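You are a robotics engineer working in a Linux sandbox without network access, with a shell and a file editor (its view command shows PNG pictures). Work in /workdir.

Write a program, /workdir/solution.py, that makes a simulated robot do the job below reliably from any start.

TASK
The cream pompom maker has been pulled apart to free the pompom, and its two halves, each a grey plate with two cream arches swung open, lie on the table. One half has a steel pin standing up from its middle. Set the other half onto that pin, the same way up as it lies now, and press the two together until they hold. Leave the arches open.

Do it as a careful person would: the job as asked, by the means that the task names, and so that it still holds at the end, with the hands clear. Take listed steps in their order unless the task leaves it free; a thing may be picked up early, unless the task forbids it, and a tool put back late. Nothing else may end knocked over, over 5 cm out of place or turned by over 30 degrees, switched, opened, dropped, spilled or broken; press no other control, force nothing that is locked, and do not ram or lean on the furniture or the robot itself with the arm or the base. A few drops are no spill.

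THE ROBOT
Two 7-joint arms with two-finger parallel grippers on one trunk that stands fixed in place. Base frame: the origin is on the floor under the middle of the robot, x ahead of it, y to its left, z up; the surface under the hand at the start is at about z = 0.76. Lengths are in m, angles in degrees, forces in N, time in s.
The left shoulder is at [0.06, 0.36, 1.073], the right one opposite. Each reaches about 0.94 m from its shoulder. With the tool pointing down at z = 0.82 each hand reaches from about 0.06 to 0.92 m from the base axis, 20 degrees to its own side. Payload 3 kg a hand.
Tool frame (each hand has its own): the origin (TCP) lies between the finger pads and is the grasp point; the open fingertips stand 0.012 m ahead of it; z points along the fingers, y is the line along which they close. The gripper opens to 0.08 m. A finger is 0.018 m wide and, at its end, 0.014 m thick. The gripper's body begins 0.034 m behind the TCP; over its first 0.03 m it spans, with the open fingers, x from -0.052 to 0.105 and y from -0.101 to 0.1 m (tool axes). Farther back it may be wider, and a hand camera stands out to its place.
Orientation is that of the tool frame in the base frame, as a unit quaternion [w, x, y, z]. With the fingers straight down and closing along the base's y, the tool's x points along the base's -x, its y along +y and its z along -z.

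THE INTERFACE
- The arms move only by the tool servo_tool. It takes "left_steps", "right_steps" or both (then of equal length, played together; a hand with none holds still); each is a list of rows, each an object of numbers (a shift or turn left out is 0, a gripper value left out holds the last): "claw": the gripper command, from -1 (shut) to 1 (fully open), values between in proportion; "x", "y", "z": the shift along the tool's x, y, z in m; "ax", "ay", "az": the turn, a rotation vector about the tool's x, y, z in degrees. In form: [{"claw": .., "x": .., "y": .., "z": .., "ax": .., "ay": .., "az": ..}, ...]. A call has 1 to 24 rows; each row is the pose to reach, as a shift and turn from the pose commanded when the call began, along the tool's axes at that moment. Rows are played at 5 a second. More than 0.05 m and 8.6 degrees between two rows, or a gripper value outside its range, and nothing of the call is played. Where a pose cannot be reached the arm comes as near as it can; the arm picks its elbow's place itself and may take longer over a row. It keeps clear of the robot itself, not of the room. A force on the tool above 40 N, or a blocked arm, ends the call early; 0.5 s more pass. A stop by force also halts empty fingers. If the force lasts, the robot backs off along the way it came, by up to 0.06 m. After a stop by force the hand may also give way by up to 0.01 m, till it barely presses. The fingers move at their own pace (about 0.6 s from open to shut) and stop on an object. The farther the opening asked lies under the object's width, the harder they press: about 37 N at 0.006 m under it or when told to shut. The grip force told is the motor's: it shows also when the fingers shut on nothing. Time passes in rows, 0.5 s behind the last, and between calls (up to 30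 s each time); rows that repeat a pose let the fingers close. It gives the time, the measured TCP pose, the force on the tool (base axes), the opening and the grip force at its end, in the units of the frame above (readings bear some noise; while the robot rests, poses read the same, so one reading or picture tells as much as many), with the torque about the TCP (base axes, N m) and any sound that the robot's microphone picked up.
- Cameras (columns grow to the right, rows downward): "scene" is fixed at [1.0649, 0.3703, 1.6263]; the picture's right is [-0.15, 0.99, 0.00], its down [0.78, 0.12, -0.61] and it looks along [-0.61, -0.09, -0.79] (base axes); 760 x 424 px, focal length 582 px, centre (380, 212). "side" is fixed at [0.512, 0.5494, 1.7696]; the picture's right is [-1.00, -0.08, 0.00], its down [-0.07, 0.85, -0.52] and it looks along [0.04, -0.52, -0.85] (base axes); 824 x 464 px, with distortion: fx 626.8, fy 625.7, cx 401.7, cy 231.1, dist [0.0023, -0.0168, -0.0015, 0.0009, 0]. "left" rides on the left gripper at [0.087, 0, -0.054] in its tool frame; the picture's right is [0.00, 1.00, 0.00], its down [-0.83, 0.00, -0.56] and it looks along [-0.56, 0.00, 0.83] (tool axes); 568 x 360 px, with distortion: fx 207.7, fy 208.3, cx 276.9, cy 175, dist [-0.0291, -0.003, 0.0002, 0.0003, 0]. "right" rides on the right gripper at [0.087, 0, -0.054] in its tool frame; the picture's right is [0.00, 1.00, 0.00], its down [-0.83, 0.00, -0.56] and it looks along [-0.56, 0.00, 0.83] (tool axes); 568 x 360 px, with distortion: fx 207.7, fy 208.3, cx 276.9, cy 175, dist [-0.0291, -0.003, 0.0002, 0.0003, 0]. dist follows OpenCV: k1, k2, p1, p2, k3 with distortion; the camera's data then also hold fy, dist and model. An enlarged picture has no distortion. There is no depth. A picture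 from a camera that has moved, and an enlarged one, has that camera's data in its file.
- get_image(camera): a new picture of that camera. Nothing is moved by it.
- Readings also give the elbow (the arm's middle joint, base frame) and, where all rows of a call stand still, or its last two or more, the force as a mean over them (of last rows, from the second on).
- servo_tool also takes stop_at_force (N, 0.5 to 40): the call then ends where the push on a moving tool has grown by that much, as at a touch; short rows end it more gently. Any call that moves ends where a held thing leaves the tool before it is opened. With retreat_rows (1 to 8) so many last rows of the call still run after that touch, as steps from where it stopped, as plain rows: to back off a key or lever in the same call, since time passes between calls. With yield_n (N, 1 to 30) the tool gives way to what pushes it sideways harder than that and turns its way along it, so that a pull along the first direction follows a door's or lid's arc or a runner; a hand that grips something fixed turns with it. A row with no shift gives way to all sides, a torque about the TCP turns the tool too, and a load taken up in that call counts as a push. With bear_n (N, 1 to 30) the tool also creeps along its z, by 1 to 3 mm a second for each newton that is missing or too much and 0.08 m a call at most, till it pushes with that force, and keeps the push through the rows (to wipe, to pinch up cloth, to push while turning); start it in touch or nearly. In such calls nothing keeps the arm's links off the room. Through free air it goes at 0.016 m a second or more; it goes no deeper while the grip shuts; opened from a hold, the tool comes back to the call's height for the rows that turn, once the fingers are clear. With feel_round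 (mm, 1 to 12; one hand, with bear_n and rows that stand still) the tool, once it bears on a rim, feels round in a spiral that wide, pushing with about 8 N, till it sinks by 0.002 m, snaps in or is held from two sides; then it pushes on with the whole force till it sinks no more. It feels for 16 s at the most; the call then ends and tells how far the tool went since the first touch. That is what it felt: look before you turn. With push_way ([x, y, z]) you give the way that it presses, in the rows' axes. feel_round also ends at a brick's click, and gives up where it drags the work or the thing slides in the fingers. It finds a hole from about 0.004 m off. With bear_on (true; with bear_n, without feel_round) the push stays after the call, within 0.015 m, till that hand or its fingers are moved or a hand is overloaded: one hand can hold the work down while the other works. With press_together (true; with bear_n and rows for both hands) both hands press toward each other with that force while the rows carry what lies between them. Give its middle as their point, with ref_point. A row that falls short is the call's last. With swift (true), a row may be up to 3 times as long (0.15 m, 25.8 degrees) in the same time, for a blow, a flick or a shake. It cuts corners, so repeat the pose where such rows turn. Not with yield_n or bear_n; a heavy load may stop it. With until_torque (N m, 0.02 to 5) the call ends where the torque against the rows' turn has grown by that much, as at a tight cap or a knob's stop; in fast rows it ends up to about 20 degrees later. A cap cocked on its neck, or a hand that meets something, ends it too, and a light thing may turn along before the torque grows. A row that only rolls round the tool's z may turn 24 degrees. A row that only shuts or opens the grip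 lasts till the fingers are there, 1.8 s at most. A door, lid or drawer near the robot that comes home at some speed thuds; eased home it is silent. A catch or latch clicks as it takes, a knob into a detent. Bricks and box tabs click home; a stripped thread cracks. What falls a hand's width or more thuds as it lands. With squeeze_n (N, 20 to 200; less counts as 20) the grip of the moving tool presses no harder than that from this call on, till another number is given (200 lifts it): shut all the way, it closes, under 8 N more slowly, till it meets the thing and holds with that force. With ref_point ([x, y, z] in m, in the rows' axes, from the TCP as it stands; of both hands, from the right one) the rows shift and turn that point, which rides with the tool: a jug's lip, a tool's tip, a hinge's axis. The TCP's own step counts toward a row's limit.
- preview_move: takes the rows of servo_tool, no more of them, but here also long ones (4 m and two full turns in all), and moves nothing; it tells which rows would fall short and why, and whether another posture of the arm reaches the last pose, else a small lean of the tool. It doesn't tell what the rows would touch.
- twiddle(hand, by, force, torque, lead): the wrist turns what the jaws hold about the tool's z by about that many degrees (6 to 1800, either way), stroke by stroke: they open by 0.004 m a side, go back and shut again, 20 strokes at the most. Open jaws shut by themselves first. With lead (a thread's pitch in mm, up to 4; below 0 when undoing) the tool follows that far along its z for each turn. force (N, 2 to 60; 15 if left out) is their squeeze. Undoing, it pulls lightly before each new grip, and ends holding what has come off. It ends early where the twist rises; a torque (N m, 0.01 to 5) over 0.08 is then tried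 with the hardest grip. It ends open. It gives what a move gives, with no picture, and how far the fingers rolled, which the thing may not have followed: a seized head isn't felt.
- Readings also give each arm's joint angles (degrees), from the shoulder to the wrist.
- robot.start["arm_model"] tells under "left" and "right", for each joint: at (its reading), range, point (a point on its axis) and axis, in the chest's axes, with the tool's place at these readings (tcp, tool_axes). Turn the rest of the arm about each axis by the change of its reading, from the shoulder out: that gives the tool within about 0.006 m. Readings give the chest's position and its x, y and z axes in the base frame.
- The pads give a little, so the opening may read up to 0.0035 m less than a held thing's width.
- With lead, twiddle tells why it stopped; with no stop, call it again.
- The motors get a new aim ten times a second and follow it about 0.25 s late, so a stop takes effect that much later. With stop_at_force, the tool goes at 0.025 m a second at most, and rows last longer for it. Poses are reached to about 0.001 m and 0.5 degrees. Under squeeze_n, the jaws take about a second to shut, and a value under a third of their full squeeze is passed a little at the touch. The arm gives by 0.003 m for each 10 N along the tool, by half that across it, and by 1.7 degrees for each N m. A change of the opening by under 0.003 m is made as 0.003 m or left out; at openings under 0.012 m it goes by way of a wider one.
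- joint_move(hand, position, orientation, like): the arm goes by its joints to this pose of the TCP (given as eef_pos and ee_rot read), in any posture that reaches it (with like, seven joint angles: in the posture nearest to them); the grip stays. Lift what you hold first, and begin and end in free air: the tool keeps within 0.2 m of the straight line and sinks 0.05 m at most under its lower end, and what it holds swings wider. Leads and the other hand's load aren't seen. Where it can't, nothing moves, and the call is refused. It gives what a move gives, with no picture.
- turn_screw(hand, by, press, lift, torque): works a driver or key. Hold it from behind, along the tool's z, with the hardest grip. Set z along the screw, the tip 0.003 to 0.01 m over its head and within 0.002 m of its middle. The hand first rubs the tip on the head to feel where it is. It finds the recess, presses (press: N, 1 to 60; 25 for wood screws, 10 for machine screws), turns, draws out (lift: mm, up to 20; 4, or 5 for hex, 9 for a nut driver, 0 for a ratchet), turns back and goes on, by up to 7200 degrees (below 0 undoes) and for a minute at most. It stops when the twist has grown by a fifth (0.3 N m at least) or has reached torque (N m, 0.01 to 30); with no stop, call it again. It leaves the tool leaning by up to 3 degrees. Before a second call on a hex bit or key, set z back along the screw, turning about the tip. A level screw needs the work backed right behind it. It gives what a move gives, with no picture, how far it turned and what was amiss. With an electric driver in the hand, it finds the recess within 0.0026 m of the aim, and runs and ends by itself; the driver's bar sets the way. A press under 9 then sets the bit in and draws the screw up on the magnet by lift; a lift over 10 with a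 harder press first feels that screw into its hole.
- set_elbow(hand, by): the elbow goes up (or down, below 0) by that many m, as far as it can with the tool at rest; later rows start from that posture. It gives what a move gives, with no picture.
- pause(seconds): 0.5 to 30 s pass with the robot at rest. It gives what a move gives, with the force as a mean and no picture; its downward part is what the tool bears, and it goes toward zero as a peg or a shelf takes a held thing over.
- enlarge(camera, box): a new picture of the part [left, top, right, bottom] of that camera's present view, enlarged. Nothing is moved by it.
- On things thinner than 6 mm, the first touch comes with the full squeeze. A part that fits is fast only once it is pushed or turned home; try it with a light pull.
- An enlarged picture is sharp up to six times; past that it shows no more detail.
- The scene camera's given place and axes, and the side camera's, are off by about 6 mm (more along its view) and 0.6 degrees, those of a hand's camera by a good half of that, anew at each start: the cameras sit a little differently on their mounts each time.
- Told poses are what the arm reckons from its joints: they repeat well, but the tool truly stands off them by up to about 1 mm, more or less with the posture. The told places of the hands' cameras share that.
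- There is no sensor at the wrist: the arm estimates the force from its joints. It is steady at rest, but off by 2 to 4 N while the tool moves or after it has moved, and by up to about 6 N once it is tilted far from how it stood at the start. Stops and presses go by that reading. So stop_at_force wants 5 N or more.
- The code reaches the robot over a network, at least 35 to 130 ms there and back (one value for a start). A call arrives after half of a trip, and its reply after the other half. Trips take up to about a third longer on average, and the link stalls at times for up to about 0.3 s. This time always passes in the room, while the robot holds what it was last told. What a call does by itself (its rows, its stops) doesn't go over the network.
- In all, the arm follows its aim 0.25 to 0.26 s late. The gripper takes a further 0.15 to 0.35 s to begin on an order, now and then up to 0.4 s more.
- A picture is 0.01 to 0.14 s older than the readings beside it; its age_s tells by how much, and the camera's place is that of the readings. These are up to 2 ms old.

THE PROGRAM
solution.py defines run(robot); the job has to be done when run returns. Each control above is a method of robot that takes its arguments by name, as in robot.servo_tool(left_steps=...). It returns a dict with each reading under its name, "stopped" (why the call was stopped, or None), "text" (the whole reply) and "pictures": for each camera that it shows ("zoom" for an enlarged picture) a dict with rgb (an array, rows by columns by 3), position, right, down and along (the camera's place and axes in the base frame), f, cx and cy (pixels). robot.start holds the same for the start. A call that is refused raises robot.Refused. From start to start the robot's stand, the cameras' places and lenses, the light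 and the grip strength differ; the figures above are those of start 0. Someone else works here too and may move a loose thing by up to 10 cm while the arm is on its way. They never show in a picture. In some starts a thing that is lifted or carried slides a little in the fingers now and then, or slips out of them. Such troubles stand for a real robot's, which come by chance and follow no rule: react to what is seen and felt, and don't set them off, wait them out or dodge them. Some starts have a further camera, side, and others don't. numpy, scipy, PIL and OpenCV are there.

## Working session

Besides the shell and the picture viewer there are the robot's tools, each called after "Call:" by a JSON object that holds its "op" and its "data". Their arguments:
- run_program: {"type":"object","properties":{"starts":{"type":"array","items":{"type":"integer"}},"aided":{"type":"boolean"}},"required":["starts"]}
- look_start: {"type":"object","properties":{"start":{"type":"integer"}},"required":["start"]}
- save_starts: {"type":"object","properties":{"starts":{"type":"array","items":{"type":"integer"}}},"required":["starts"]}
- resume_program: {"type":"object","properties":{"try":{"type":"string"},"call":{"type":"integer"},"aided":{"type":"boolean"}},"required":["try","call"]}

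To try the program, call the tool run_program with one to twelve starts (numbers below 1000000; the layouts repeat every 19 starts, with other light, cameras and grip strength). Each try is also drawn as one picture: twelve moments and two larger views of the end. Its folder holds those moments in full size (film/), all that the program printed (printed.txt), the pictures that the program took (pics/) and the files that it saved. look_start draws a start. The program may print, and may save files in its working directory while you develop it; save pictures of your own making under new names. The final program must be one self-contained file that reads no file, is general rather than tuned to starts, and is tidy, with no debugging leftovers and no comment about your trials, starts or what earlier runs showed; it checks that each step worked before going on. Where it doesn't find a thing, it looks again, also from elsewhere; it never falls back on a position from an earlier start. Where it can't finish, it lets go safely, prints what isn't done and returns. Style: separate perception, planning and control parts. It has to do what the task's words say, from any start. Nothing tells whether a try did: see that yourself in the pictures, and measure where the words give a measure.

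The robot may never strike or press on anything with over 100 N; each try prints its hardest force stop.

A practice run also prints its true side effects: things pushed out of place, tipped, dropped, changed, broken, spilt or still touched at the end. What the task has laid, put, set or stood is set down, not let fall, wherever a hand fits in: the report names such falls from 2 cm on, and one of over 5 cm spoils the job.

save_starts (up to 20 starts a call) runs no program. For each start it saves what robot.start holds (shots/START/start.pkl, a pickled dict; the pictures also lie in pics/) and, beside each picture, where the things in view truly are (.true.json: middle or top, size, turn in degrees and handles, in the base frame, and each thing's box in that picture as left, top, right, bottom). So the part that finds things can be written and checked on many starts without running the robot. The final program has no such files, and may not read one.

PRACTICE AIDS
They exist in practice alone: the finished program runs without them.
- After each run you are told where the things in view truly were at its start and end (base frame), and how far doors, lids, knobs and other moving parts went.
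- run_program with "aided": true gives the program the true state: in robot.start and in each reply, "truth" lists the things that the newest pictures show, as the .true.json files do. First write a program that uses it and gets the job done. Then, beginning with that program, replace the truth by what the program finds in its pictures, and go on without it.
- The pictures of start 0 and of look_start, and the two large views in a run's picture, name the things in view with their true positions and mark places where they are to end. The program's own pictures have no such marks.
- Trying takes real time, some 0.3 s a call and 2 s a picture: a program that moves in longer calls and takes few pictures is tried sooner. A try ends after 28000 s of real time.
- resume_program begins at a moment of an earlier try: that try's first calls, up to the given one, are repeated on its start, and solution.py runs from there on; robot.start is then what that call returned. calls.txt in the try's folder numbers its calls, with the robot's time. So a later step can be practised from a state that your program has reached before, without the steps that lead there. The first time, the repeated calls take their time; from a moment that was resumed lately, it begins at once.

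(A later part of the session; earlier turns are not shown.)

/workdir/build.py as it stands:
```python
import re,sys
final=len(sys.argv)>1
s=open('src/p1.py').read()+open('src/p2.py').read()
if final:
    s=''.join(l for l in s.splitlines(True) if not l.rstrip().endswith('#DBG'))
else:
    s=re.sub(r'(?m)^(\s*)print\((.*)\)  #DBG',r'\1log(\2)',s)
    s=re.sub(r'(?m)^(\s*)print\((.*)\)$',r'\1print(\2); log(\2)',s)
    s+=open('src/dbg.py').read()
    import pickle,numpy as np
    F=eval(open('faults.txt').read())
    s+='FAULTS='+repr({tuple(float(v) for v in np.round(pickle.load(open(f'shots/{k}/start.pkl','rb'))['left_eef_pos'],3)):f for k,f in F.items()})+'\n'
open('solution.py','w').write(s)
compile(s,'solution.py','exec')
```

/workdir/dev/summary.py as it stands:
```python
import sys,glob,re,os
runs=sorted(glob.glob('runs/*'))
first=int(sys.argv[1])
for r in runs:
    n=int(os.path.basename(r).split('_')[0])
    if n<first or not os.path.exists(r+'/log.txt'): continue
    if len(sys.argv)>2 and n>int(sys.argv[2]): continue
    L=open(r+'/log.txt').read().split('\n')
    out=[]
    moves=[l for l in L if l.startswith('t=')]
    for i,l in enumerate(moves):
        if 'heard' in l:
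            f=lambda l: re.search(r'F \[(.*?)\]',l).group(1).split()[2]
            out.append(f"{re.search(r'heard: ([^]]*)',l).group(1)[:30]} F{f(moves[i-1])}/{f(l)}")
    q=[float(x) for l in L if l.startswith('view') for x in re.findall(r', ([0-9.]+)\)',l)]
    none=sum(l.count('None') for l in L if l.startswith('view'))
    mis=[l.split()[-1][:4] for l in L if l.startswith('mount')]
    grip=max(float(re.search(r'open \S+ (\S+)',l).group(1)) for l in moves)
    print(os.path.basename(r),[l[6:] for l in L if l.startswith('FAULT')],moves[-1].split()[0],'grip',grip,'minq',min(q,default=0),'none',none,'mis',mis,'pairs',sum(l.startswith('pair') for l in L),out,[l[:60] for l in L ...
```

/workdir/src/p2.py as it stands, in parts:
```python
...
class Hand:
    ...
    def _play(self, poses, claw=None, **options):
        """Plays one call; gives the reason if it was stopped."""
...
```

Call:
{"op": "run_program", "data": {"starts": [26,27,28,29,30,31,32,33,34,35,36,37]}}

```text
start 26: the program ran to its end; ended at 79 s after 54 calls; force stops 0; side effects: none; picture: runs/020_start26/film.png
truly, at the start (base frame, m): cream first upper arch middle [0.655, -0.173, 0.765], turned to 172.0 degrees (shut 0.0, open 180.0); pompom maker half middle [0.65, -0.09, 0.768], turned -90.0 degrees; loose yarn middle [0.757, -0.371, 0.773]; cream second lower arch middle [0.689, 0.11, 0.772], turned to 168.0 degrees (shut 0.0, open 180.0); cream second upper arch middle [0.647, -0.007, 0.765], turned to 168.0 degrees (shut 0.0, open 180.0); index card middle [0.625, -0.505, 0.761], turned -87.0 degrees; pompom maker half middle [0.65, 0.41, 0.785], turned -78.0 degrees; red first upper arch middle [0.644, 0.405, 0.782], turned to 0.0 degrees (shut 0.0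, open 180.0); red first lower arch middle [0.644, 0.405, 0.771], turned to 0.0 degrees (shut 0.0, open 180.0); red second upper arch middle [0.656, 0.415, 0.782], turned to -0.0 degrees (shut 0.0, open 180.0); red second lower arch middle [0.656, 0.415, 0.771], turned to -0.0 degrees (shut 0.0, open 180.0); pompom maker middle [0.65, 0.41, 0.768], turned -78.0 degrees; pompom middle [0.759, 0.048, 0.786]; pompom maker middle [0.772, 0.114, 0.768], turned 1.0 degrees; rubber stamp middle [0.73, -0.545, 0.798], turned -84.0 degrees; pompom tie middle [0.769, 0.355, 0.764]
truly, at the end (base frame, m): pompom maker half middle [0.772, 0.115, 0.785], turned 1.0 degrees; pompom middle [0.759, 0.048, 0.786]; pompom maker middle [0.772, 0.115, 0.768], turned 0.0 degrees; cream second upper arch middle [0.689, 0.111, 0.781], turned to 168.0 degrees (shut 0.0, open 180.0); cream first upper arch middle [0.855, 0.121, 0.781], turned to 172.0 degrees (shut 0.0, open 180.0); cream second lower arch middle [0.689, 0.112, 0.772], turned to 168.0 degrees (shut 0.0, open 180.0); cream first lower arch middle [0.855, 0.12, 0.772], turned to 172.0 degrees (shut 0.0, open 180.0); long pompom tie middle [0.809, 0.044, 0.765]; short pompom tie middle [0.805, 0.044, 0.763]; yarn snippet middle [0.808, 0.198, 0.761], turned -98.0 degrees; pompom hanging loop middle [0.775, -0.001, 0.765]; pompom tie middle [0.769, 0.355, 0.764]; cereal bowl middle [1.02, 0.04, 0.794], turned -90.0 degrees; pompom middle [0.796, 0.402, 0.78]; index card middle [0.625, -0.505, 0.761], turned -87.0 degrees; pompom maker half middle [0.65, 0.41, 0.785], turned -78.0 degrees
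truly, parts that move: cream first upper arch turns from 0 (shut) to 180 (open) degrees: 172 at the start, 172 to 172 on the way, 172 at the end; cream second lower arch turns from 0 (shut) to 180 (open) degrees: 168 at the start, 168 to 168 on the way, 168 at the end; cream second upper arch turns from 0 (shut) to 180 (open) degrees: 168 at the start, 168 to 168 on the way, 168 at the end; red first upper arch turns from 0 (shut) to 180 (open) degrees: 0 at the start, 0 to 0 on the way, 0 at the end; red first lower arch turns from 0 (shut) to 180 (open) degrees: 0 at the start, 0 to 0 on the way, 0 at the end; red second upper arch turns from 0 (shut) to 180 (open) degrees: -0 at the start, -0 to -0 on the way, -0 at the end; red second lower arch turns from 0 (shut) to 180 (open) degrees: -0 at the start, -0 to -0 on the way, -0 at the end; cream first lower arch turns from 0 (shut) to 180 (open) degrees: 172 at the start, 172 to 172 on the way, 172 at the end
Done: the halves are pressed together and hold.

start 27: the program ran to its end; ended at 82 s after 56 calls; force stops 0; side effects: none; picture: runs/020_start27/film.png
truly, at the start (base frame, m): cream first upper arch middle [0.705, -0.173, 0.765], turned to 172.0 degrees (shut 0.0, open 180.0); pompom maker half middle [0.7, -0.09, 0.768], turned -90.0 degrees; loose yarn middle [0.807, -0.371, 0.773]; pompom maker half middle [0.7, 0.41, 0.785], turned -78.0 degrees; red first upper arch middle [0.694, 0.405, 0.782], turned to 0.0 degrees (shut 0.0, open 180.0); red first lower arch middle [0.694, 0.405, 0.771], turned to 0.0 degrees (shut 0.0, open 180.0); red second upper arch middle [0.706, 0.415, 0.782], turned to -0.0 degrees (shut 0.0, open 180.0); index card middle [0.675,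 -0.505, 0.761], turned -87.0 degrees; red second lower arch middle [0.706, 0.415, 0.771], turned to -0.0 degrees (shut 0.0, open 180.0); pompom maker middle [0.7, 0.41, 0.768], turned -78.0 degrees; cream second upper arch middle [0.697, -0.007, 0.765], turned to 168.0 degrees (shut 0.0, open 180.0); yarn snippet middle [0.77, 0.35, 0.761], turned 4.0 degrees; cream second lower arch middle [0.739, 0.11, 0.772], turned to 168.0 degrees (shut 0.0, open 180.0); rubber stamp middle [0.78, -0.545, 0.798], turned -84.0 degrees; pompom tie middle [0.819, 0.355, 0.764]; pompom hanging loop middle [0.825, -0.001, 0.765]
truly, at the end (base frame, m): pompom maker half middle [0.823, 0.115, 0.785], turned 1.0 degrees; pompom middle [0.809, 0.048, 0.786]; pompom maker middle [0.823, 0.115, 0.768], turned 1.0 degrees; cream second upper arch middle [0.74, 0.112, 0.781], turned to 168.0 degrees (shut 0.0, open 180.0); cream first upper arch middle [0.906, 0.121, 0.781], turned to 172.0 degrees (shut 0.0, open 180.0); cream second lower arch middle [0.74, 0.111, 0.772], turned to 168.0 degrees (shut 0.0, open 180.0); cream first lower arch middle [0.906, 0.121, 0.772], turned to 172.0 degrees (shut 0.0, open 180.0); long pompom tie middle [0.859, 0.044, 0.765]; short pompom tie middle [0.855, 0.044, 0.763]; yarn snippet middle [0.858, 0.198, 0.761], turned -98.0 degrees; pompom hanging loop middle [0.825, -0.001, 0.765]; pompom tie middle [0.819, 0.355, 0.764]; yarn snippet middle [0.77, 0.35, 0.761], turned 4.0 degrees; cereal bowl middle [1.07, 0.04, 0.794], turned -90.0 degrees; pompom middle [0.846, 0.402, 0.78]; pompom maker half middle [0.7, 0.41, 0.785], turned -78.0 degrees
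truly, parts that move: cream first upper arch turns from 0 (shut) to 180 (open) degrees: 172 at the start, 172 to 172 on the way, 172 at the end; red first upper arch turns from 0 (shut) to 180 (open) degrees: 0 at the start, 0 to 0 on the way, 0 at the end; red first lower arch turns from 0 (shut) to 180 (open) degrees: 0 at the start, 0 to 0 on the way, 0 at the end; red second upper arch turns from 0 (shut) to 180 (open) degrees: -0 at the start, -0 to -0 on the way, -0 at the end; red second lower arch turns from 0 (shut) to 180 (open) degrees: -0 at the start, -0 to -0 on the way, -0 at the end; cream second upper arch turns from 0 (shut) to 180 (open) degrees: 168 at the start, 168 to 168 on the way, 168 at the end; cream second lower arch turns from 0 (shut) to 180 (open) degrees: 168 at the start, 168 to 168 on the way, 168 at the end; orange first upper arch turns from 0 (shut) to 180 (open) degrees: 0 at the start, 0 to 0 on the way, 0 at the end
Done: the halves are pressed together and hold.

start 28: the program ran to its end; ended at 86 s after 56 calls; force stops 0; side effects: none; picture: runs/020_start28/film.png
truly, at the start (base frame, m): cream first upper arch middle [0.605, -0.123, 0.765], turned to 172.0 degrees (shut 0.0, open 180.0); pompom maker half middle [0.6, -0.04, 0.768], turned -90.0 degrees; pompom maker half middle [0.6, 0.46, 0.785], turned -78.0 degrees; red first upper arch middle [0.594, 0.455, 0.782], turned to 0.0 degrees (shut 0.0, open 180.0); loose yarn middle [0.707, -0.321, 0.773]; red first lower arch middle [0.594, 0.455, 0.771], turned to 0.0 degrees (shut 0.0, open 180.0); red second upper arch middle [0.606, 0.465, 0.782], turned to -0.0 degrees (shut 0.0, open 180.0); cream second lower arch middle [0.639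, 0.16, 0.772], turned to 168.0 degrees (shut 0.0, open 180.0); cream second upper arch middle [0.597, 0.043, 0.765], turned to 168.0 degrees (shut 0.0, open 180.0); red second lower arch middle [0.606, 0.465, 0.771], turned to -0.0 degrees (shut 0.0, open 180.0); pompom maker middle [0.6, 0.46, 0.768], turned -78.0 degrees; pompom tie middle [0.719, 0.405, 0.764]; pompom hanging loop middle [0.725, 0.049, 0.765]; pompom maker middle [0.722, 0.164, 0.768], turned 1.0 degrees; pompom middle [0.709, 0.098, 0.786]; pompom middle [0.746, 0.452, 0.78]
truly, at the end (base frame, m): pompom maker half middle [0.722, 0.165, 0.785], turned 1.0 degrees; pompom middle [0.709, 0.098, 0.786]; pompom maker middle [0.722, 0.165, 0.768], turned 0.0 degrees; cream first upper arch middle [0.805, 0.171, 0.781], turned to 172.0 degrees (shut 0.0, open 180.0); cream second upper arch middle [0.639, 0.161, 0.781], turned to 168.0 degrees (shut 0.0, open 180.0); cream first lower arch middle [0.805, 0.17, 0.772], turned to 172.0 degrees (shut 0.0, open 180.0); cream second lower arch middle [0.639, 0.162, 0.772], turned to 168.0 degrees (shut 0.0, open 180.0); long pompom tie middle [0.759, 0.094, 0.765]; short pompom tie middle [0.755, 0.094, 0.763]; yarn snippet middle [0.758, 0.248, 0.761], turned -98.0 degrees; pompom hanging loop middle [0.725, 0.049, 0.765]; pompom tie middle [0.719, 0.405, 0.764]; cereal bowl middle [0.97, 0.09, 0.794], turned -90.0 degrees; index card middle [0.575, -0.455, 0.761], turned -87.0 degrees; pompom middle [0.746, 0.452, 0.78]; ink pad middle [0.615, -0.6, 0.768], turned -90.0 degrees
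truly, parts that move: cream first upper arch turns from 0 (shut) to 180 (open) degrees: 172 at the start, 172 to 172 on the way, 172 at the end; red first upper arch turns from 0 (shut) to 180 (open) degrees: 0 at the start, 0 to 0 on the way, 0 at the end; red first lower arch turns from 0 (shut) to 180 (open) degrees: 0 at the start, 0 to 0 on the way, 0 at the end; red second upper arch turns from 0 (shut) to 180 (open) degrees: -0 at the start, -0 to -0 on the way, -0 at the end; cream second lower arch turns from 0 (shut) to 180 (open) degrees: 168 at the start, 168 to 168 on the way, 168 at the end; cream second upper arch turns from 0 (shut) to 180 (open) degrees: 168 at the start, 168 to 168 on the way, 168 at the end; red second lower arch turns from 0 (shut) to 180 (open) degrees: -0 at the start, -0 to -0 on the way, -0 at the end; cream first lower arch turns from 0 (shut) to 180 (open) degrees: 172 at the start, 172 to 172 on the way, 172 at the end
Done: the halves are pressed together and hold.

start 29: the program ran to its end; ended at 83 s after 56 calls; force stops 0; side effects: none; picture: runs/020_start29/film.png
truly, at the start (base frame, m): cream first upper arch middle [0.655, -0.173, 0.765], turned to 172.0 degrees (shut 0.0, open 180.0); loose yarn middle [0.757, -0.371, 0.773]; pompom maker half middle [0.65, -0.09, 0.768], turned -90.0 degrees; pompom maker half middle [0.65, 0.41, 0.785], turned -78.0 degrees; red first upper arch middle [0.644, 0.405, 0.782], turned to 0.0 degrees (shut 0.0, open 180.0); red second upper arch middle [0.656, 0.415, 0.782], turned to -0.0 degrees (shut 0.0, open 180.0); red first lower arch middle [0.644, 0.405, 0.771], turned to 0.0 degrees (shut 0.0, open 180.0); red second lower arch middle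 [0.656, 0.415, 0.771], turned to -0.0 degrees (shut 0.0, open 180.0); cream second lower arch middle [0.689, 0.11, 0.772], turned to 168.0 degrees (shut 0.0, open 180.0); pompom maker middle [0.65, 0.41, 0.768], turned -78.0 degrees; pompom tie middle [0.769, 0.355, 0.764]; index card middle [0.625, -0.505, 0.761], turned -87.0 degrees; cream second upper arch middle [0.647, -0.007, 0.765], turned to 168.0 degrees (shut 0.0, open 180.0); pompom maker middle [0.772, 0.114, 0.768], turned 1.0 degrees; pompom middle [0.796, 0.402, 0.78]; pompom middle [0.759, 0.048, 0.786]
truly, at the end (base frame, m): pompom maker half middle [0.771, 0.115, 0.785], turned 1.0 degrees; pompom middle [0.759, 0.048, 0.786]; pompom maker middle [0.771, 0.115, 0.768], turned 1.0 degrees; cream first upper arch middle [0.854, 0.121, 0.781], turned to 172.0 degrees (shut 0.0, open 180.0); cream second upper arch middle [0.688, 0.111, 0.781], turned to 168.0 degrees (shut 0.0, open 180.0); cream first lower arch middle [0.854, 0.121, 0.772], turned to 172.0 degrees (shut 0.0, open 180.0); cream second lower arch middle [0.688, 0.111, 0.772], turned to 168.0 degrees (shut 0.0, open 180.0); long pompom tie middle [0.809, 0.044, 0.765]; short pompom tie middle [0.805, 0.044, 0.763]; yarn snippet middle [0.808, 0.198, 0.761], turned -98.0 degrees; pompom hanging loop middle [0.775, -0.001, 0.765]; pompom tie middle [0.769, 0.355, 0.764]; cereal bowl middle [1.02, 0.04, 0.794], turned -90.0 degrees; pompom middle [0.796, 0.402, 0.78]; index card middle [0.625, -0.505, 0.761], turned -87.0 degrees; pompom maker half middle [0.65, 0.41, 0.785], turned -78.0 degrees
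truly, parts that move: cream first upper arch turns from 0 (shut) to 180 (open) degrees: 172 at the start, 172 to 172 on the way, 172 at the end; red first upper arch turns from 0 (shut) to 180 (open) degrees: 0 at the start, 0 to 0 on the way, 0 at the end; red second upper arch turns from 0 (shut) to 180 (open) degrees: -0 at the start, -0 to -0 on the way, -0 at the end; red first lower arch turns from 0 (shut) to 180 (open) degrees: 0 at the start, 0 to 0 on the way, 0 at the end; red second lower arch turns from 0 (shut) to 180 (open) degrees: -0 at the start, -0 to -0 on the way, -0 at the end; cream second lower arch turns from 0 (shut) to 180 (open) degrees: 168 at the start, 168 to 168 on the way, 168 at the end; cream second upper arch turns from 0 (shut) to 180 (open) degrees: 168 at the start, 168 to 168 on the way, 168 at the end; orange first upper arch turns from 0 (shut) to 180 (open) degrees: 0 at the start, 0 to 0 on the way, 0 at the end
Done: the halves are pressed together and hold.

start 30: the program ran to its end; ended at 78 s after 53 calls; force stops 0; side effects: none; picture: runs/020_start30/film.png
truly, at the start (base frame, m): cream first upper arch middle [0.705, -0.173, 0.765], turned to 172.0 degrees (shut 0.0, open 180.0); comb middle [0.675, 0.73, 0.762], turned -82.0 degrees; loose yarn middle [0.807, -0.371, 0.773]; pompom maker half middle [0.7, -0.09, 0.768], turned -90.0 degrees; index card middle [0.675, -0.505, 0.761], turned -87.0 degrees; orange first upper arch middle [0.699, 0.554, 0.781], turned to 0.0 degrees (shut 0.0, open 180.0); orange first lower arch middle [0.699, 0.554, 0.772], turned to 0.0 degrees (shut 0.0, open 180.0); pompom maker half middle [0.715, 0.555, 0.785], turned -98.0 degrees; rubber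 stamp middle [0.78, -0.545, 0.798], turned -84.0 degrees; orange second upper arch middle [0.731, 0.556, 0.781], turned to -0.0 degrees (shut 0.0, open 180.0); cream second upper arch middle [0.697, -0.007, 0.765], turned to 168.0 degrees (shut 0.0, open 180.0); orange second lower arch middle [0.731, 0.556, 0.772], turned to -0.0 degrees (shut 0.0, open 180.0); yarn winder spindle middle [0.875, -0.535, 0.83], turned to 0.0 degrees (shut 0.0, open 360.0); pompom hanging loop middle [0.825, -0.001, 0.765]; pompom middle [0.809, 0.048, 0.786]; box lid middle [1.015, -0.425, 0.831], turned -86.0 degrees
truly, at the end (base frame, m): pompom maker half middle [0.822, 0.115, 0.785], turned -7.0 degrees; pompom middle [0.809, 0.048, 0.786]; pompom maker middle [0.822, 0.115, 0.768], turned 1.0 degrees; cream second upper arch middle [0.739, 0.122, 0.781], turned to 168.1 degrees (shut 0.0, open 180.0); cream first upper arch middle [0.905, 0.11, 0.781], turned to 172.1 degrees (shut 0.0, open 180.0); cream second lower arch middle [0.739, 0.111, 0.772], turned to 168.0 degrees (shut 0.0, open 180.0); cream first lower arch middle [0.905, 0.121, 0.772], turned to 172.0 degrees (shut 0.0, open 180.0); long pompom tie middle [0.859, 0.044, 0.765]; short pompom tie middle [0.855, 0.044, 0.763]; yarn snippet middle [0.858, 0.198, 0.761], turned -98.0 degrees; pompom hanging loop middle [0.825, -0.001, 0.765]; pompom tie middle [0.818, 0.355, 0.764]; cereal bowl middle [1.07, 0.04, 0.794], turned -90.0 degrees; pompom middle [0.846, 0.402, 0.78]; pompom maker half middle [0.7, 0.41, 0.785], turned -78.0 degrees; red first upper arch middle [0.694, 0.405, 0.782], turned to 0.0 degrees (shut 0.0, open 180.0)
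truly, parts that move: cream first upper arch turns from 0 (shut) to 180 (open) degrees: 172 at the start, 172 to 172.1 on the way, 172.1 at the end; orange first upper arch turns from 0 (shut) to 180 (open) degrees: 0 at the start, 0 to 0 on the way, 0 at the end; orange first lower arch turns from 0 (shut) to 180 (open) degrees: 0 at the start, 0 to 0 on the way, 0 at the end; orange second upper arch turns from 0 (shut) to 180 (open) degrees: -0 at the start, -0 to -0 on the way, -0 at the end; cream second upper arch turns from 0 (shut) to 180 (open) degrees: 168 at the start, 167.9 to 168.1 on the way, 168.1 at the end; orange second lower arch turns from 0 (shut) to 180 (open) degrees: -0 at the start, -0 to -0 on the way, -0 at the end; yarn winder spindle turns from 0 (shut) to 360 (open) degrees: 0 at the start, 0 to 0 on the way, 0 at the end; red second upper arch turns from 0 (shut) to 180 (open) degrees: -0 at the start, -0 to -0 on the way, -0 at the end
Done: the halves are pressed together and hold.

start 31: the program ran to its end; ended at 88 s after 56 calls; force stops 0; side effects: none; picture: runs/020_start31/film.png
truly, at the start (base frame, m): cream second lower arch middle [0.639, 0.16, 0.772], turned to 168.0 degrees (shut 0.0, open 180.0); cream first upper arch middle [0.605, -0.123, 0.765], turned to 172.0 degrees (shut 0.0, open 180.0); pompom maker half middle [0.6, -0.04, 0.768], turned -90.0 degrees; cream second upper arch middle [0.597, 0.043, 0.765], turned to 168.0 degrees (shut 0.0, open 180.0); pompom maker half middle [0.6, 0.46, 0.785], turned -78.0 degrees; red first upper arch middle [0.594, 0.455, 0.782], turned to 0.0 degrees (shut 0.0, open 180.0); red first lower arch middle [0.594, 0.455, 0.771], turned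 to 0.0 degrees (shut 0.0, open 180.0); red second upper arch middle [0.606, 0.465, 0.782], turned to -0.0 degrees (shut 0.0, open 180.0); pompom middle [0.709, 0.098, 0.786]; pompom maker middle [0.722, 0.164, 0.768], turned 1.0 degrees; red second lower arch middle [0.606, 0.465, 0.771], turned to -0.0 degrees (shut 0.0, open 180.0); pompom maker middle [0.6, 0.46, 0.768], turned -78.0 degrees; loose yarn middle [0.707, -0.321, 0.773]; pompom tie middle [0.719, 0.405, 0.764]; pompom hanging loop middle [0.725, 0.049, 0.765]; short pompom tie middle [0.755, 0.094, 0.763]
truly, at the end (base frame, m): pompom maker half middle [0.722, 0.164, 0.785], turned 1.0 degrees; pompom middle [0.709, 0.098, 0.786]; pompom maker middle [0.722, 0.164, 0.768], turned 2.0 degrees; cream first upper arch middle [0.805, 0.17, 0.781], turned to 172.0 degrees (shut 0.0, open 180.0); cream second upper arch middle [0.639, 0.16, 0.781], turned to 168.0 degrees (shut 0.0, open 180.0); cream first lower arch middle [0.805, 0.173, 0.772], turned to 172.0 degrees (shut 0.0, open 180.0); cream second lower arch middle [0.639, 0.158, 0.772], turned to 168.0 degrees (shut 0.0, open 180.0); long pompom tie middle [0.759, 0.094, 0.765]; short pompom tie middle [0.755, 0.094, 0.763]; yarn snippet middle [0.758, 0.248, 0.761], turned -98.0 degrees; pompom hanging loop middle [0.725, 0.049, 0.765]; pompom tie middle [0.719, 0.405, 0.764]; cereal bowl middle [0.97, 0.09, 0.794], turned -90.0 degrees; index card middle [0.575, -0.455, 0.761], turned -87.0 degrees; pompom middle [0.746, 0.452, 0.78]; ink pad middle [0.615, -0.6, 0.768], turned -90.0 degrees
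truly, parts that move: cream second lower arch turns from 0 (shut) to 180 (open) degrees: 168 at the start, 168 to 168 on the way, 168 at the end; cream first upper arch turns from 0 (shut) to 180 (open) degrees: 172 at the start, 172 to 172 on the way, 172 at the end; cream second upper arch turns from 0 (shut) to 180 (open) degrees: 168 at the start, 168 to 168 on the way, 168 at the end; red first upper arch turns from 0 (shut) to 180 (open) degrees: 0 at the start, 0 to 0 on the way, 0 at the end; red first lower arch turns from 0 (shut) to 180 (open) degrees: 0 at the start, 0 to 0 on the way, 0 at the end; red second upper arch turns from 0 (shut) to 180 (open) degrees: -0 at the start, -0 to -0 on the way, -0 at the end; red second lower arch turns from 0 (shut) to 180 (open) degrees: -0 at the start, -0 to -0 on the way, -0 at the end; cream first lower arch turns from 0 (shut) to 180 (open) degrees: 172 at the start, 172 to 172 on the way, 172 at the end
Done: the halves are pressed together and hold.

start 32: the program ran to its end; ended at 84 s after 60 calls; force stops 0; side effects: none; picture: runs/020_start32/film.png
truly, at the start (base frame, m): cream first upper arch middle [0.655, -0.173, 0.765], turned to 172.0 degrees (shut 0.0, open 180.0); pompom maker half middle [0.65, -0.09, 0.768], turned -90.0 degrees; loose yarn middle [0.757, -0.371, 0.773]; cream second upper arch middle [0.647, -0.007, 0.765], turned to 168.0 degrees (shut 0.0, open 180.0); pompom hanging loop middle [0.775, -0.001, 0.765]; pompom middle [0.759, 0.048, 0.786]; cream second lower arch middle [0.689, 0.11, 0.772], turned to 168.0 degrees (shut 0.0, open 180.0); pompom maker half middle [0.65, 0.41, 0.785], turned -78.0 degrees; red first upper arch middle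 [0.644, 0.405, 0.782], turned to 0.0 degrees (shut 0.0, open 180.0); index card middle [0.625, -0.505, 0.761], turned -87.0 degrees; short pompom tie middle [0.805, 0.044, 0.763]; long pompom tie middle [0.809, 0.044, 0.765]; red first lower arch middle [0.644, 0.405, 0.771], turned to 0.0 degrees (shut 0.0, open 180.0); red second upper arch middle [0.656, 0.415, 0.782], turned to -0.0 degrees (shut 0.0, open 180.0); red second lower arch middle [0.656, 0.415, 0.771], turned to -0.0 degrees (shut 0.0, open 180.0); yarn snippet middle [0.72, 0.35, 0.761], turned 4.0 degrees
truly, at the end (base frame, m): pompom maker half middle [0.772, 0.115, 0.785], turned 1.0 degrees; pompom middle [0.759, 0.048, 0.786]; pompom maker middle [0.772, 0.115, 0.768], turned 0.0 degrees; cream second upper arch middle [0.689, 0.111, 0.781], turned to 168.0 degrees (shut 0.0, open 180.0); cream first upper arch middle [0.855, 0.121, 0.781], turned to 172.0 degrees (shut 0.0, open 180.0); cream second lower arch middle [0.689, 0.112, 0.772], turned to 168.0 degrees (shut 0.0, open 180.0); cream first lower arch middle [0.855, 0.121, 0.772], turned to 172.0 degrees (shut 0.0, open 180.0); long pompom tie middle [0.809, 0.044, 0.765]; short pompom tie middle [0.805, 0.044, 0.763]; yarn snippet middle [0.808, 0.198, 0.761], turned -98.0 degrees; pompom hanging loop middle [0.775, -0.001, 0.765]; pompom tie middle [0.769, 0.355, 0.764]; yarn snippet middle [0.72, 0.35, 0.761], turned 4.0 degrees; cereal bowl middle [1.02, 0.04, 0.794], turned -90.0 degrees; pompom middle [0.796, 0.402, 0.78]; index card middle [0.625, -0.505, 0.761], turned -87.0 degrees
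truly, parts that move: cream first upper arch turns from 0 (shut) to 180 (open) degrees: 172 at the start, 172 to 172 on the way, 172 at the end; cream second upper arch turns from 0 (shut) to 180 (open) degrees: 168 at the start, 168 to 168 on the way, 168 at the end; cream second lower arch turns from 0 (shut) to 180 (open) degrees: 168 at the start, 168 to 168 on the way, 168 at the end; red first upper arch turns from 0 (shut) to 180 (open) degrees: 0 at the start, 0 to 0 on the way, 0 at the end; red first lower arch turns from 0 (shut) to 180 (open) degrees: 0 at the start, 0 to 0 on the way, 0 at the end; red second upper arch turns from 0 (shut) to 180 (open) degrees: -0 at the start, -0 to -0 on the way, -0 at the end; red second lower arch turns from 0 (shut) to 180 (open) degrees: -0 at the start, -0 to -0 on the way, -0 at the end; cream first lower arch turns from 0 (shut) to 180 (open) degrees: 172 at the start, 172 to 172 on the way, 172 at the end
Done: the halves are pressed together and hold.

start 33: the program ran to its end; ended at 81 s after 56 calls; force stops 0; side effects: none; picture: runs/020_start33/film.png
truly, at the start (base frame, m): pompom maker half middle [0.7, 0.41, 0.785], turned -78.0 degrees; red first upper arch middle [0.694, 0.405, 0.782], turned to 0.0 degrees (shut 0.0, open 180.0); red first lower arch middle [0.694, 0.405, 0.771], turned to 0.0 degrees (shut 0.0, open 180.0); red second upper arch middle [0.706, 0.415, 0.782], turned to -0.0 degrees (shut 0.0, open 180.0); red second lower arch middle [0.706, 0.415, 0.771], turned to -0.0 degrees (shut 0.0, open 180.0); pompom maker middle [0.7, 0.41, 0.768], turned -78.0 degrees; cream second lower arch middle [0.739, 0.11, 0.772], turned to 168.0 degrees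 (shut 0.0, open 180.0); cream first upper arch middle [0.705, -0.173, 0.765], turned to 172.0 degrees (shut 0.0, open 180.0); pompom maker half middle [0.7, -0.09, 0.768], turned -90.0 degrees; pompom tie middle [0.819, 0.355, 0.764]; cream second upper arch middle [0.697, -0.007, 0.765], turned to 168.0 degrees (shut 0.0, open 180.0); pompom maker middle [0.822, 0.114, 0.768], turned 1.0 degrees; pompom middle [0.846, 0.402, 0.78]; pompom middle [0.809, 0.048, 0.786]; orange first upper arch middle [0.699, 0.554, 0.781], turned to 0.0 degrees (shut 0.0, open 180.0); pompom maker half middle [0.715, 0.555, 0.785], turned -98.0 degrees
truly, at the end (base frame, m): cream pompom maker pin middle [0.821, 0.114, 0.781], turned to -0.3 degrees (shut 0.0, open 360.0); pompom maker half middle [0.821, 0.114, 0.785], turned -3.0 degrees; pompom middle [0.809, 0.048, 0.786]; pompom maker middle [0.821, 0.114, 0.768], turned 1.0 degrees; cream first upper arch middle [0.904, 0.114, 0.781], turned to 172.0 degrees (shut 0.0, open 180.0); cream second upper arch middle [0.738, 0.116, 0.781], turned to 168.1 degrees (shut 0.0, open 180.0); cream first lower arch middle [0.904, 0.121, 0.772], turned to 172.0 degrees (shut 0.0, open 180.0); cream second lower arch middle [0.738, 0.11, 0.772], turned to 168.0 degrees (shut 0.0, open 180.0); long pompom tie middle [0.859, 0.044, 0.765]; short pompom tie middle [0.855, 0.044, 0.763]; yarn snippet middle [0.858, 0.198, 0.761], turned -98.0 degrees; pompom hanging loop middle [0.825, -0.001, 0.765]; pompom tie middle [0.819, 0.355, 0.764]; cereal bowl middle [1.07, 0.04, 0.794], turned -90.0 degrees; pompom middle [0.846, 0.402, 0.78]; pompom maker half middle [0.7, 0.41, 0.785], turned -78.0 degrees
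truly, parts that move: red first upper arch turns from 0 (shut) to 180 (open) degrees: 0 at the start, 0 to 0 on the way, 0 at the end; red first lower arch turns from 0 (shut) to 180 (open) degrees: 0 at the start, 0 to 0 on the way, 0 at the end; red second upper arch turns from 0 (shut) to 180 (open) degrees: -0 at the start, -0 to -0 on the way, -0 at the end; red second lower arch turns from 0 (shut) to 180 (open) degrees: -0 at the start, -0 to -0 on the way, -0 at the end; cream second lower arch turns from 0 (shut) to 180 (open) degrees: 168 at the start, 168 to 168 on the way, 168 at the end; cream first upper arch turns from 0 (shut) to 180 (open) degrees: 172 at the start, 172 to 172 on the way, 172 at the end; cream second upper arch turns from 0 (shut) to 180 (open) degrees: 168 at the start, 168 to 168.1 on the way, 168.1 at the end; orange first upper arch turns from 0 (shut) to 180 (open) degrees: 0 at the start, 0 to 0 on the way, 0 at the end
Done: the halves are pressed together and hold.

start 34: the program ran to its end; ended at 79 s after 55 calls; force stops 0; side effects: none; picture: runs/020_start34/film.png
truly, at the start (base frame, m): cream first upper arch middle [0.655, -0.173, 0.765], turned to 172.0 degrees (shut 0.0, open 180.0); pompom maker half middle [0.65, -0.09, 0.768], turned -90.0 degrees; pompom maker half middle [0.65, 0.41, 0.785], turned -78.0 degrees; red first upper arch middle [0.644, 0.405, 0.782], turned to 0.0 degrees (shut 0.0, open 180.0); red second upper arch middle [0.656, 0.415, 0.782], turned to -0.0 degrees (shut 0.0, open 180.0); red first lower arch middle [0.644, 0.405, 0.771], turned to 0.0 degrees (shut 0.0, open 180.0); cream second upper arch middle [0.647, -0.007, 0.765], turned to 168.0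 degrees (shut 0.0, open 180.0); loose yarn middle [0.757, -0.371, 0.773]; red second lower arch middle [0.656, 0.415, 0.771], turned to -0.0 degrees (shut 0.0, open 180.0); pompom maker middle [0.65, 0.41, 0.768], turned -78.0 degrees; cream second lower arch middle [0.689, 0.11, 0.772], turned to 168.0 degrees (shut 0.0, open 180.0); yarn snippet middle [0.72, 0.35, 0.761], turned 4.0 degrees; index card middle [0.625, -0.505, 0.761], turned -87.0 degrees; pompom tie middle [0.769, 0.355, 0.764]; pompom maker middle [0.772, 0.114, 0.768], turned 1.0 degrees; pompom middle [0.796, 0.402, 0.78]
truly, at the end (base frame, m): pompom maker half middle [0.772, 0.114, 0.785], turned 1.0 degrees; pompom middle [0.759, 0.048, 0.786]; pompom maker middle [0.772, 0.114, 0.768], turned 2.0 degrees; cream first upper arch middle [0.855, 0.12, 0.781], turned to 172.0 degrees (shut 0.0, open 180.0); cream second upper arch middle [0.689, 0.11, 0.781], turned to 168.0 degrees (shut 0.0, open 180.0); cream first lower arch middle [0.855, 0.121, 0.772], turned to 172.0 degrees (shut 0.0, open 180.0); cream second lower arch middle [0.689, 0.109, 0.772], turned to 168.0 degrees (shut 0.0, open 180.0); long pompom tie middle [0.809, 0.044, 0.765]; short pompom tie middle [0.805, 0.044, 0.763]; yarn snippet middle [0.808, 0.198, 0.761], turned -98.0 degrees; pompom hanging loop middle [0.775, -0.001, 0.765]; pompom tie middle [0.769, 0.355, 0.764]; yarn snippet middle [0.72, 0.35, 0.761], turned 4.0 degrees; cereal bowl middle [1.02, 0.04, 0.794], turned -90.0 degrees; index card middle [0.625, -0.505, 0.761], turned -87.0 degrees; pompom maker half middle [0.65, 0.41, 0.785], turned -78.0 degrees
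truly, parts that move: cream first upper arch turns from 0 (shut) to 180 (open) degrees: 172 at the start, 172 to 172 on the way, 172 at the end; red first upper arch turns from 0 (shut) to 180 (open) degrees: 0 at the start, 0 to 0 on the way, 0 at the end; red second upper arch turns from 0 (shut) to 180 (open) degrees: -0 at the start, -0 to -0 on the way, -0 at the end; red first lower arch turns from 0 (shut) to 180 (open) degrees: 0 at the start, 0 to 0 on the way, 0 at the end; cream second upper arch turns from 0 (shut) to 180 (open) degrees: 168 at the start, 168 to 168 on the way, 168 at the end; red second lower arch turns from 0 (shut) to 180 (open) degrees: -0 at the start, -0 to -0 on the way, -0 at the end; cream second lower arch turns from 0 (shut) to 180 (open) degrees: 168 at the start, 168 to 168 on the way, 168 at the end; cream first lower arch turns from 0 (shut) to 180 (open) degrees: 172 at the start, 172 to 172 on the way, 172 at the end
Done: the halves are pressed together and hold.

start 35: the program ran to its end; ended at 86 s after 58 calls; force stops 0; side effects: none; picture: runs/020_start35/film.png
truly, at the start (base frame, m): cream first upper arch middle [0.705, -0.173, 0.765], turned to 172.0 degrees (shut 0.0, open 180.0); pompom maker half middle [0.7, -0.09, 0.768], turned -90.0 degrees; cream second lower arch middle [0.739, 0.11, 0.772], turned to 168.0 degrees (shut 0.0, open 180.0); pompom maker half middle [0.7, 0.41, 0.785], turned -78.0 degrees; red first upper arch middle [0.694, 0.405, 0.782], turned to 0.0 degrees (shut 0.0, open 180.0); red first lower arch middle [0.694, 0.405, 0.771], turned to 0.0 degrees (shut 0.0, open 180.0); red second upper arch middle [0.706, 0.415, 0.782], turned to -0.0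 degrees (shut 0.0, open 180.0); red second lower arch middle [0.706, 0.415, 0.771], turned to -0.0 degrees (shut 0.0, open 180.0); pompom maker middle [0.7, 0.41, 0.768], turned -78.0 degrees; cream second upper arch middle [0.697, -0.007, 0.765], turned to 168.0 degrees (shut 0.0, open 180.0); pompom maker middle [0.822, 0.114, 0.768], turned 1.0 degrees; pompom middle [0.809, 0.048, 0.786]; pompom tie middle [0.818, 0.355, 0.764]; loose yarn middle [0.807, -0.371, 0.773]; pompom middle [0.846, 0.402, 0.78]; pompom hanging loop middle [0.825, -0.001, 0.765]
truly, at the end (base frame, m): cream pompom maker pin middle [0.822, 0.115, 0.781], turned to 0.3 degrees (shut 0.0, open 360.0); pompom maker half middle [0.822, 0.115, 0.785], turned 1.0 degrees; pompom middle [0.809, 0.048, 0.786]; pompom maker middle [0.822, 0.115, 0.768], turned 0.0 degrees; cream second upper arch middle [0.739, 0.111, 0.781], turned to 168.0 degrees (shut 0.0, open 180.0); cream first upper arch middle [0.905, 0.121, 0.781], turned to 172.0 degrees (shut 0.0, open 180.0); cream second lower arch middle [0.739, 0.111, 0.772], turned to 168.0 degrees (shut 0.0, open 180.0); cream first lower arch middle [0.905, 0.12, 0.772], turned to 172.0 degrees (shut 0.0, open 180.0); long pompom tie middle [0.859, 0.044, 0.765]; short pompom tie middle [0.855, 0.044, 0.763]; yarn snippet middle [0.858, 0.198, 0.761], turned -98.0 degrees; pompom hanging loop middle [0.825, -0.001, 0.765]; pompom tie middle [0.818, 0.355, 0.764]; cereal bowl middle [1.07, 0.04, 0.794], turned -90.0 degrees; pompom middle [0.846, 0.402, 0.78]; pompom maker half middle [0.7, 0.41, 0.785], turned -78.0 degrees
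truly, parts that move: cream first upper arch turns from 0 (shut) to 180 (open) degrees: 172 at the start, 172 to 172 on the way, 172 at the end; cream second lower arch turns from 0 (shut) to 180 (open) degrees: 168 at the start, 168 to 168 on the way, 168 at the end; red first upper arch turns from 0 (shut) to 180 (open) degrees: 0 at the start, 0 to 0 on the way, 0 at the end; red first lower arch turns from 0 (shut) to 180 (open) degrees: 0 at the start, 0 to 0 on the way, 0 at the end; red second upper arch turns from 0 (shut) to 180 (open) degrees: -0 at the start, -0 to -0 on the way, -0 at the end; red second lower arch turns from 0 (shut) to 180 (open) degrees: -0 at the start, -0 to -0 on the way, -0 at the end; cream second upper arch turns from 0 (shut) to 180 (open) degrees: 168 at the start, 168 to 168 on the way, 168 at the end; cream first lower arch turns from 0 (shut) to 180 (open) degrees: 172 at the start, 172 to 172 on the way, 172 at the end
Done: the halves are pressed together and hold.

start 36: the program ran to its end; ended at 84 s after 60 calls; force stops 0; side effects: none; picture: runs/020_start36/film.png
truly, at the start (base frame, m): cream first upper arch middle [0.705, -0.173, 0.765], turned to 172.0 degrees (shut 0.0, open 180.0); pompom maker half middle [0.7, -0.09, 0.768], turned -90.0 degrees; cream second lower arch middle [0.739, 0.11, 0.772], turned to 168.0 degrees (shut 0.0, open 180.0); pompom maker half middle [0.7, 0.41, 0.785], turned -78.0 degrees; red first upper arch middle [0.694, 0.405, 0.782], turned to 0.0 degrees (shut 0.0, open 180.0); red first lower arch middle [0.694, 0.405, 0.771], turned to 0.0 degrees (shut 0.0, open 180.0); red second upper arch middle [0.706, 0.415, 0.782], turned to -0.0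 degrees (shut 0.0, open 180.0); loose yarn middle [0.807, -0.371, 0.773]; yarn snippet middle [0.77, 0.35, 0.761], turned 4.0 degrees; red second lower arch middle [0.706, 0.415, 0.771], turned to -0.0 degrees (shut 0.0, open 180.0); pompom maker middle [0.7, 0.41, 0.768], turned -78.0 degrees; cream second upper arch middle [0.697, -0.007, 0.765], turned to 168.0 degrees (shut 0.0, open 180.0); pompom maker middle [0.822, 0.114, 0.768], turned 1.0 degrees; pompom middle [0.809, 0.048, 0.786]; pompom tie middle [0.819, 0.355, 0.764]; pompom hanging loop middle [0.825, -0.001, 0.765]
truly, at the end (base frame, m): pompom maker half middle [0.822, 0.114, 0.785], turned -2.0 degrees; pompom middle [0.809, 0.048, 0.786]; pompom maker middle [0.822, 0.114, 0.768], turned 1.0 degrees; cream first upper arch middle [0.905, 0.117, 0.781], turned to 171.7 degrees (shut 0.0, open 180.0); cream second upper arch middle [0.739, 0.114, 0.781], turned to 167.8 degrees (shut 0.0, open 180.0); cream first lower arch middle [0.905, 0.122, 0.772], turned to 172.0 degrees (shut 0.0, open 180.0); cream second lower arch middle [0.739, 0.11, 0.772], turned to 168.0 degrees (shut 0.0, open 180.0); long pompom tie middle [0.859, 0.044, 0.765]; short pompom tie middle [0.855, 0.044, 0.763]; yarn snippet middle [0.858, 0.198, 0.761], turned -98.0 degrees; pompom hanging loop middle [0.825, -0.001, 0.765]; pompom tie middle [0.819, 0.355, 0.764]; yarn snippet middle [0.77, 0.35, 0.761], turned 4.0 degrees; cereal bowl middle [1.07, 0.04, 0.794], turned -90.0 degrees; pompom middle [0.846, 0.402, 0.78]; pompom maker half middle [0.7, 0.41, 0.785], turned -78.0 degrees
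truly, parts that move: cream first upper arch turns from 0 (shut) to 180 (open) degrees: 172 at the start, 171.7 to 172 on the way, 171.7 at the end; cream second lower arch turns from 0 (shut) to 180 (open) degrees: 168 at the start, 168 to 168 on the way, 168 at the end; red first upper arch turns from 0 (shut) to 180 (open) degrees: 0 at the start, 0 to 0 on the way, 0 at the end; red first lower arch turns from 0 (shut) to 180 (open) degrees: 0 at the start, 0 to 0 on the way, 0 at the end; red second upper arch turns from 0 (shut) to 180 (open) degrees: -0 at the start, -0 to -0 on the way, -0 at the end; red second lower arch turns from 0 (shut) to 180 (open) degrees: -0 at the start, -0 to -0 on the way, -0 at the end; cream second upper arch turns from 0 (shut) to 180 (open) degrees: 168 at the start, 167.8 to 168 on the way, 167.8 at the end; cream first lower arch turns from 0 (shut) to 180 (open) degrees: 172 at the start, 172 to 172 on the way, 172 at the end
Done: the halves are pressed together and hold.

start 37: the program ran to its end; ended at 82 s after 55 calls; force stops 0; side effects: none; picture: runs/020_start37/film.png
truly, at the start (base frame, m): pompom maker half middle [0.7, 0.41, 0.785], turned -78.0 degrees; red first upper arch middle [0.694, 0.405, 0.782], turned to 0.0 degrees (shut 0.0, open 180.0); red second upper arch middle [0.706, 0.415, 0.782], turned to -0.0 degrees (shut 0.0, open 180.0); red first lower arch middle [0.694, 0.405, 0.771], turned to 0.0 degrees (shut 0.0, open 180.0); cream first upper arch middle [0.705, -0.173, 0.765], turned to 172.0 degrees (shut 0.0, open 180.0); red second lower arch middle [0.706, 0.415, 0.771], turned to -0.0 degrees (shut 0.0, open 180.0); pompom maker middle [0.7, 0.41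, 0.768], turned -78.0 degrees; pompom maker half middle [0.7, -0.09, 0.768], turned -90.0 degrees; yarn snippet middle [0.77, 0.35, 0.761], turned 4.0 degrees; cream second lower arch middle [0.739, 0.11, 0.772], turned to 168.0 degrees (shut 0.0, open 180.0); pompom tie middle [0.819, 0.355, 0.764]; pompom middle [0.846, 0.402, 0.78]; cream second upper arch middle [0.697, -0.007, 0.765], turned to 168.0 degrees (shut 0.0, open 180.0); pompom maker half middle [0.715, 0.555, 0.785], turned -98.0 degrees; orange first upper arch middle [0.699, 0.554, 0.781], turned to 0.0 degrees (shut 0.0, open 180.0); pompom maker middle [0.822, 0.114, 0.768], turned 1.0 degrees
truly, at the end (base frame, m): cream pompom maker pin middle [0.822, 0.116, 0.781], turned to 1.1 degrees (shut 0.0, open 360.0); pompom maker half middle [0.822, 0.116, 0.785], turned -6.0 degrees; pompom middle [0.809, 0.048, 0.786]; pompom maker middle [0.822, 0.116, 0.768], turned 0.0 degrees; cream second upper arch middle [0.739, 0.122, 0.781], turned to 168.2 degrees (shut 0.0, open 180.0); cream first upper arch middle [0.905, 0.112, 0.781], turned to 172.0 degrees (shut 0.0, open 180.0); cream second lower arch middle [0.739, 0.113, 0.772], turned to 168.1 degrees (shut 0.0, open 180.0); cream first lower arch middle [0.905, 0.121, 0.772], turned to 171.9 degrees (shut 0.0, open 180.0); long pompom tie middle [0.859, 0.044, 0.765]; short pompom tie middle [0.855, 0.044, 0.763]; yarn snippet middle [0.858, 0.198, 0.761], turned -98.0 degrees; pompom hanging loop middle [0.825, -0.001, 0.765]; pompom tie middle [0.819, 0.355, 0.764]; yarn snippet middle [0.77, 0.35, 0.761], turned 4.0 degrees; cereal bowl middle [1.07, 0.04, 0.794], turned -90.0 degrees; pompom middle [0.846, 0.402, 0.78]
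truly, parts that move: red first upper arch turns from 0 (shut) to 180 (open) degrees: 0 at the start, 0 to 0 on the way, 0 at the end; red second upper arch turns from 0 (shut) to 180 (open) degrees: -0 at the start, -0 to -0 on the way, -0 at the end; red first lower arch turns from 0 (shut) to 180 (open) degrees: 0 at the start, 0 to 0 on the way, 0 at the end; cream first upper arch turns from 0 (shut) to 180 (open) degrees: 172 at the start, 171.9 to 172 on the way, 172 at the end; red second lower arch turns from 0 (shut) to 180 (open) degrees: -0 at the start, -0 to -0 on the way, -0 at the end; cream second lower arch turns from 0 (shut) to 180 (open) degrees: 168 at the start, 168 to 168.1 on the way, 168.1 at the end; cream second upper arch turns from 0 (shut) to 180 (open) degrees: 168 at the start, 168 to 168.2 on the way, 168.2 at the end; orange first upper arch turns from 0 (shut) to 180 (open) degrees: 0 at the start, 0 to 0 on the way, 0 at the end
Done: the halves are pressed together and hold.
```

```bash
cd /workdir && python3 dev/summary.py 20 | cut -c1-170; for s in 26 27 30; do grep -E '^(in sight|plan|pull)' runs/020_start$s/log.txt | cut -c1-60 | tr '\n' ';'; echo; done; grep -h '^pull' runs/020_*/log.txt | tr '\n' ' '
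```

```text
020_start26 ['None'] t=79.4 grip 31.7 minq 0.74 none 0 mis ['1.08'] pairs 5 ["snap' F17.1/18.2"] ['Done: the halves are pressed together and hold.']
020_start27 ['None'] t=82.0 grip 40.7 minq 0.77 none 0 mis ['0.85'] pairs 5 ["snap' F23.1/24.6"] ['Done: the halves are pressed together and hold.']
020_start28 ['None'] t=86.5 grip 34.3 minq 0.72 none 0 mis ['1.42'] pairs 5 ["snap' F23.2/25.4"] ['Done: the halves are pressed together and hold.']
020_start29 ['None'] t=82.9 grip 39.5 minq 0.79 none 0 mis ['1.65'] pairs 5 ["snap' F25.7/28.1"] ['Done: the halves are pressed together and hold.']
020_start30 ['None'] t=78.5 grip 41.2 minq 0.75 none 1 mis ['1.82'] pairs 5 ["snap' F17.7/19.4"] ['Done: the halves are pressed together and hold.']
020_start31 ['None'] t=88.2 grip 34.6 minq 0.7 none 0 mis ['1.56'] pairs 5 ["snap' F23.7/24.8"] ['Done: the halves are pressed together and hold.']
020_start32 ['None'] t=84.5 grip 31.5 minq 0.67 none 0 mis ['1.18'] pairs 7 ["snap' F20.1/21.9"] ['Done: the halves are pressed together and hold.']
020_start33 ['None'] t=81.2 grip 45.2 minq 0.69 none 0 mis ['1.57'] pairs 5 ["snap' F22.9/25."] ['Done: the halves are pressed together and hold.']
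020_start34 ['None'] t=79.0 grip 29.7 minq 0.77 none 0 mis ['0.97'] pairs 5 ["snap' F17.2/18.1"] ['Done: the halves are pressed together and hold.']
020_start35 ['None'] t=85.5 grip 47.9 minq 0.72 none 0 mis ['1.72'] pairs 5 ["snap' F27.2/28.7"] ['Done: the halves are pressed together and hold.']
020_start36 ['None'] t=84.5 grip 45.1 minq 0.65 none 0 mis ['0.99'] pairs 7 ["snap' F24.8/26.2"] ['Done: the halves are pressed together and hold.']
020_start37 ['None'] t=82.0 grip 40.1 minq 0.46 none 0 mis ['1.68'] pairs 5 ["snap' F20.4/22.7"] ['Done: the halves are pressed together and hold.']
plan 0.21582893001620418 [0.  0.  1.8] [ 0.2 -0.2 -1. ] -224;in sight 0.9693877551020408;in sight 0.5612244897959183;in sight 0.4489795918367347;in sight 0.35714285714285715;in sight 0.33163265306122447;pull [0.3 3.5];
plan 0.27820048884464504 [0.  0.  1.8] [ 0.2 -0.2 -1. ] -225;in sight 0.9030612244897959;in sight 0.5204081632653061;in sight 0.42857142857142855;in sight 0.34183673469387754;in sight 0.3112244897959184;pull [0.6 2.8];
plan 0.32757653732882697 [0.  0.  1.8] [ 0.2 -0.2 -1. ] -224;in sight 1.0;in sight 0.8163265306122449;in sight 0.7142857142857143;in sight 0.6224489795918368;in sight 0.5255102040816326;pull [0.3 inf];
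pull [0.3 3.5] pull [0.6 2.8] pull [0.2 3. ] pull [0.3 2.8] pull [0.3 inf] pull [0.3 2.9] pull [0.4 2.7] pull [0.4 2.6] pull [0.4 2.9] pull [0.4 2.7] pull [0.4 2.5] pull [0.4 3.8] 
```

```bash
cd /workdir && cat >> src/dbg.py <<'EOF'
    if kind == "soft":
        hand.shut = lambda: hand._play([hand.aim] * 9, claw=-1.0, squeeze_n=fault[1])
EOF
echo "{29:('soft',20),35:('soft',25)}" > faults.txt && python3 build.py && echo ok
```

```text
ok
```

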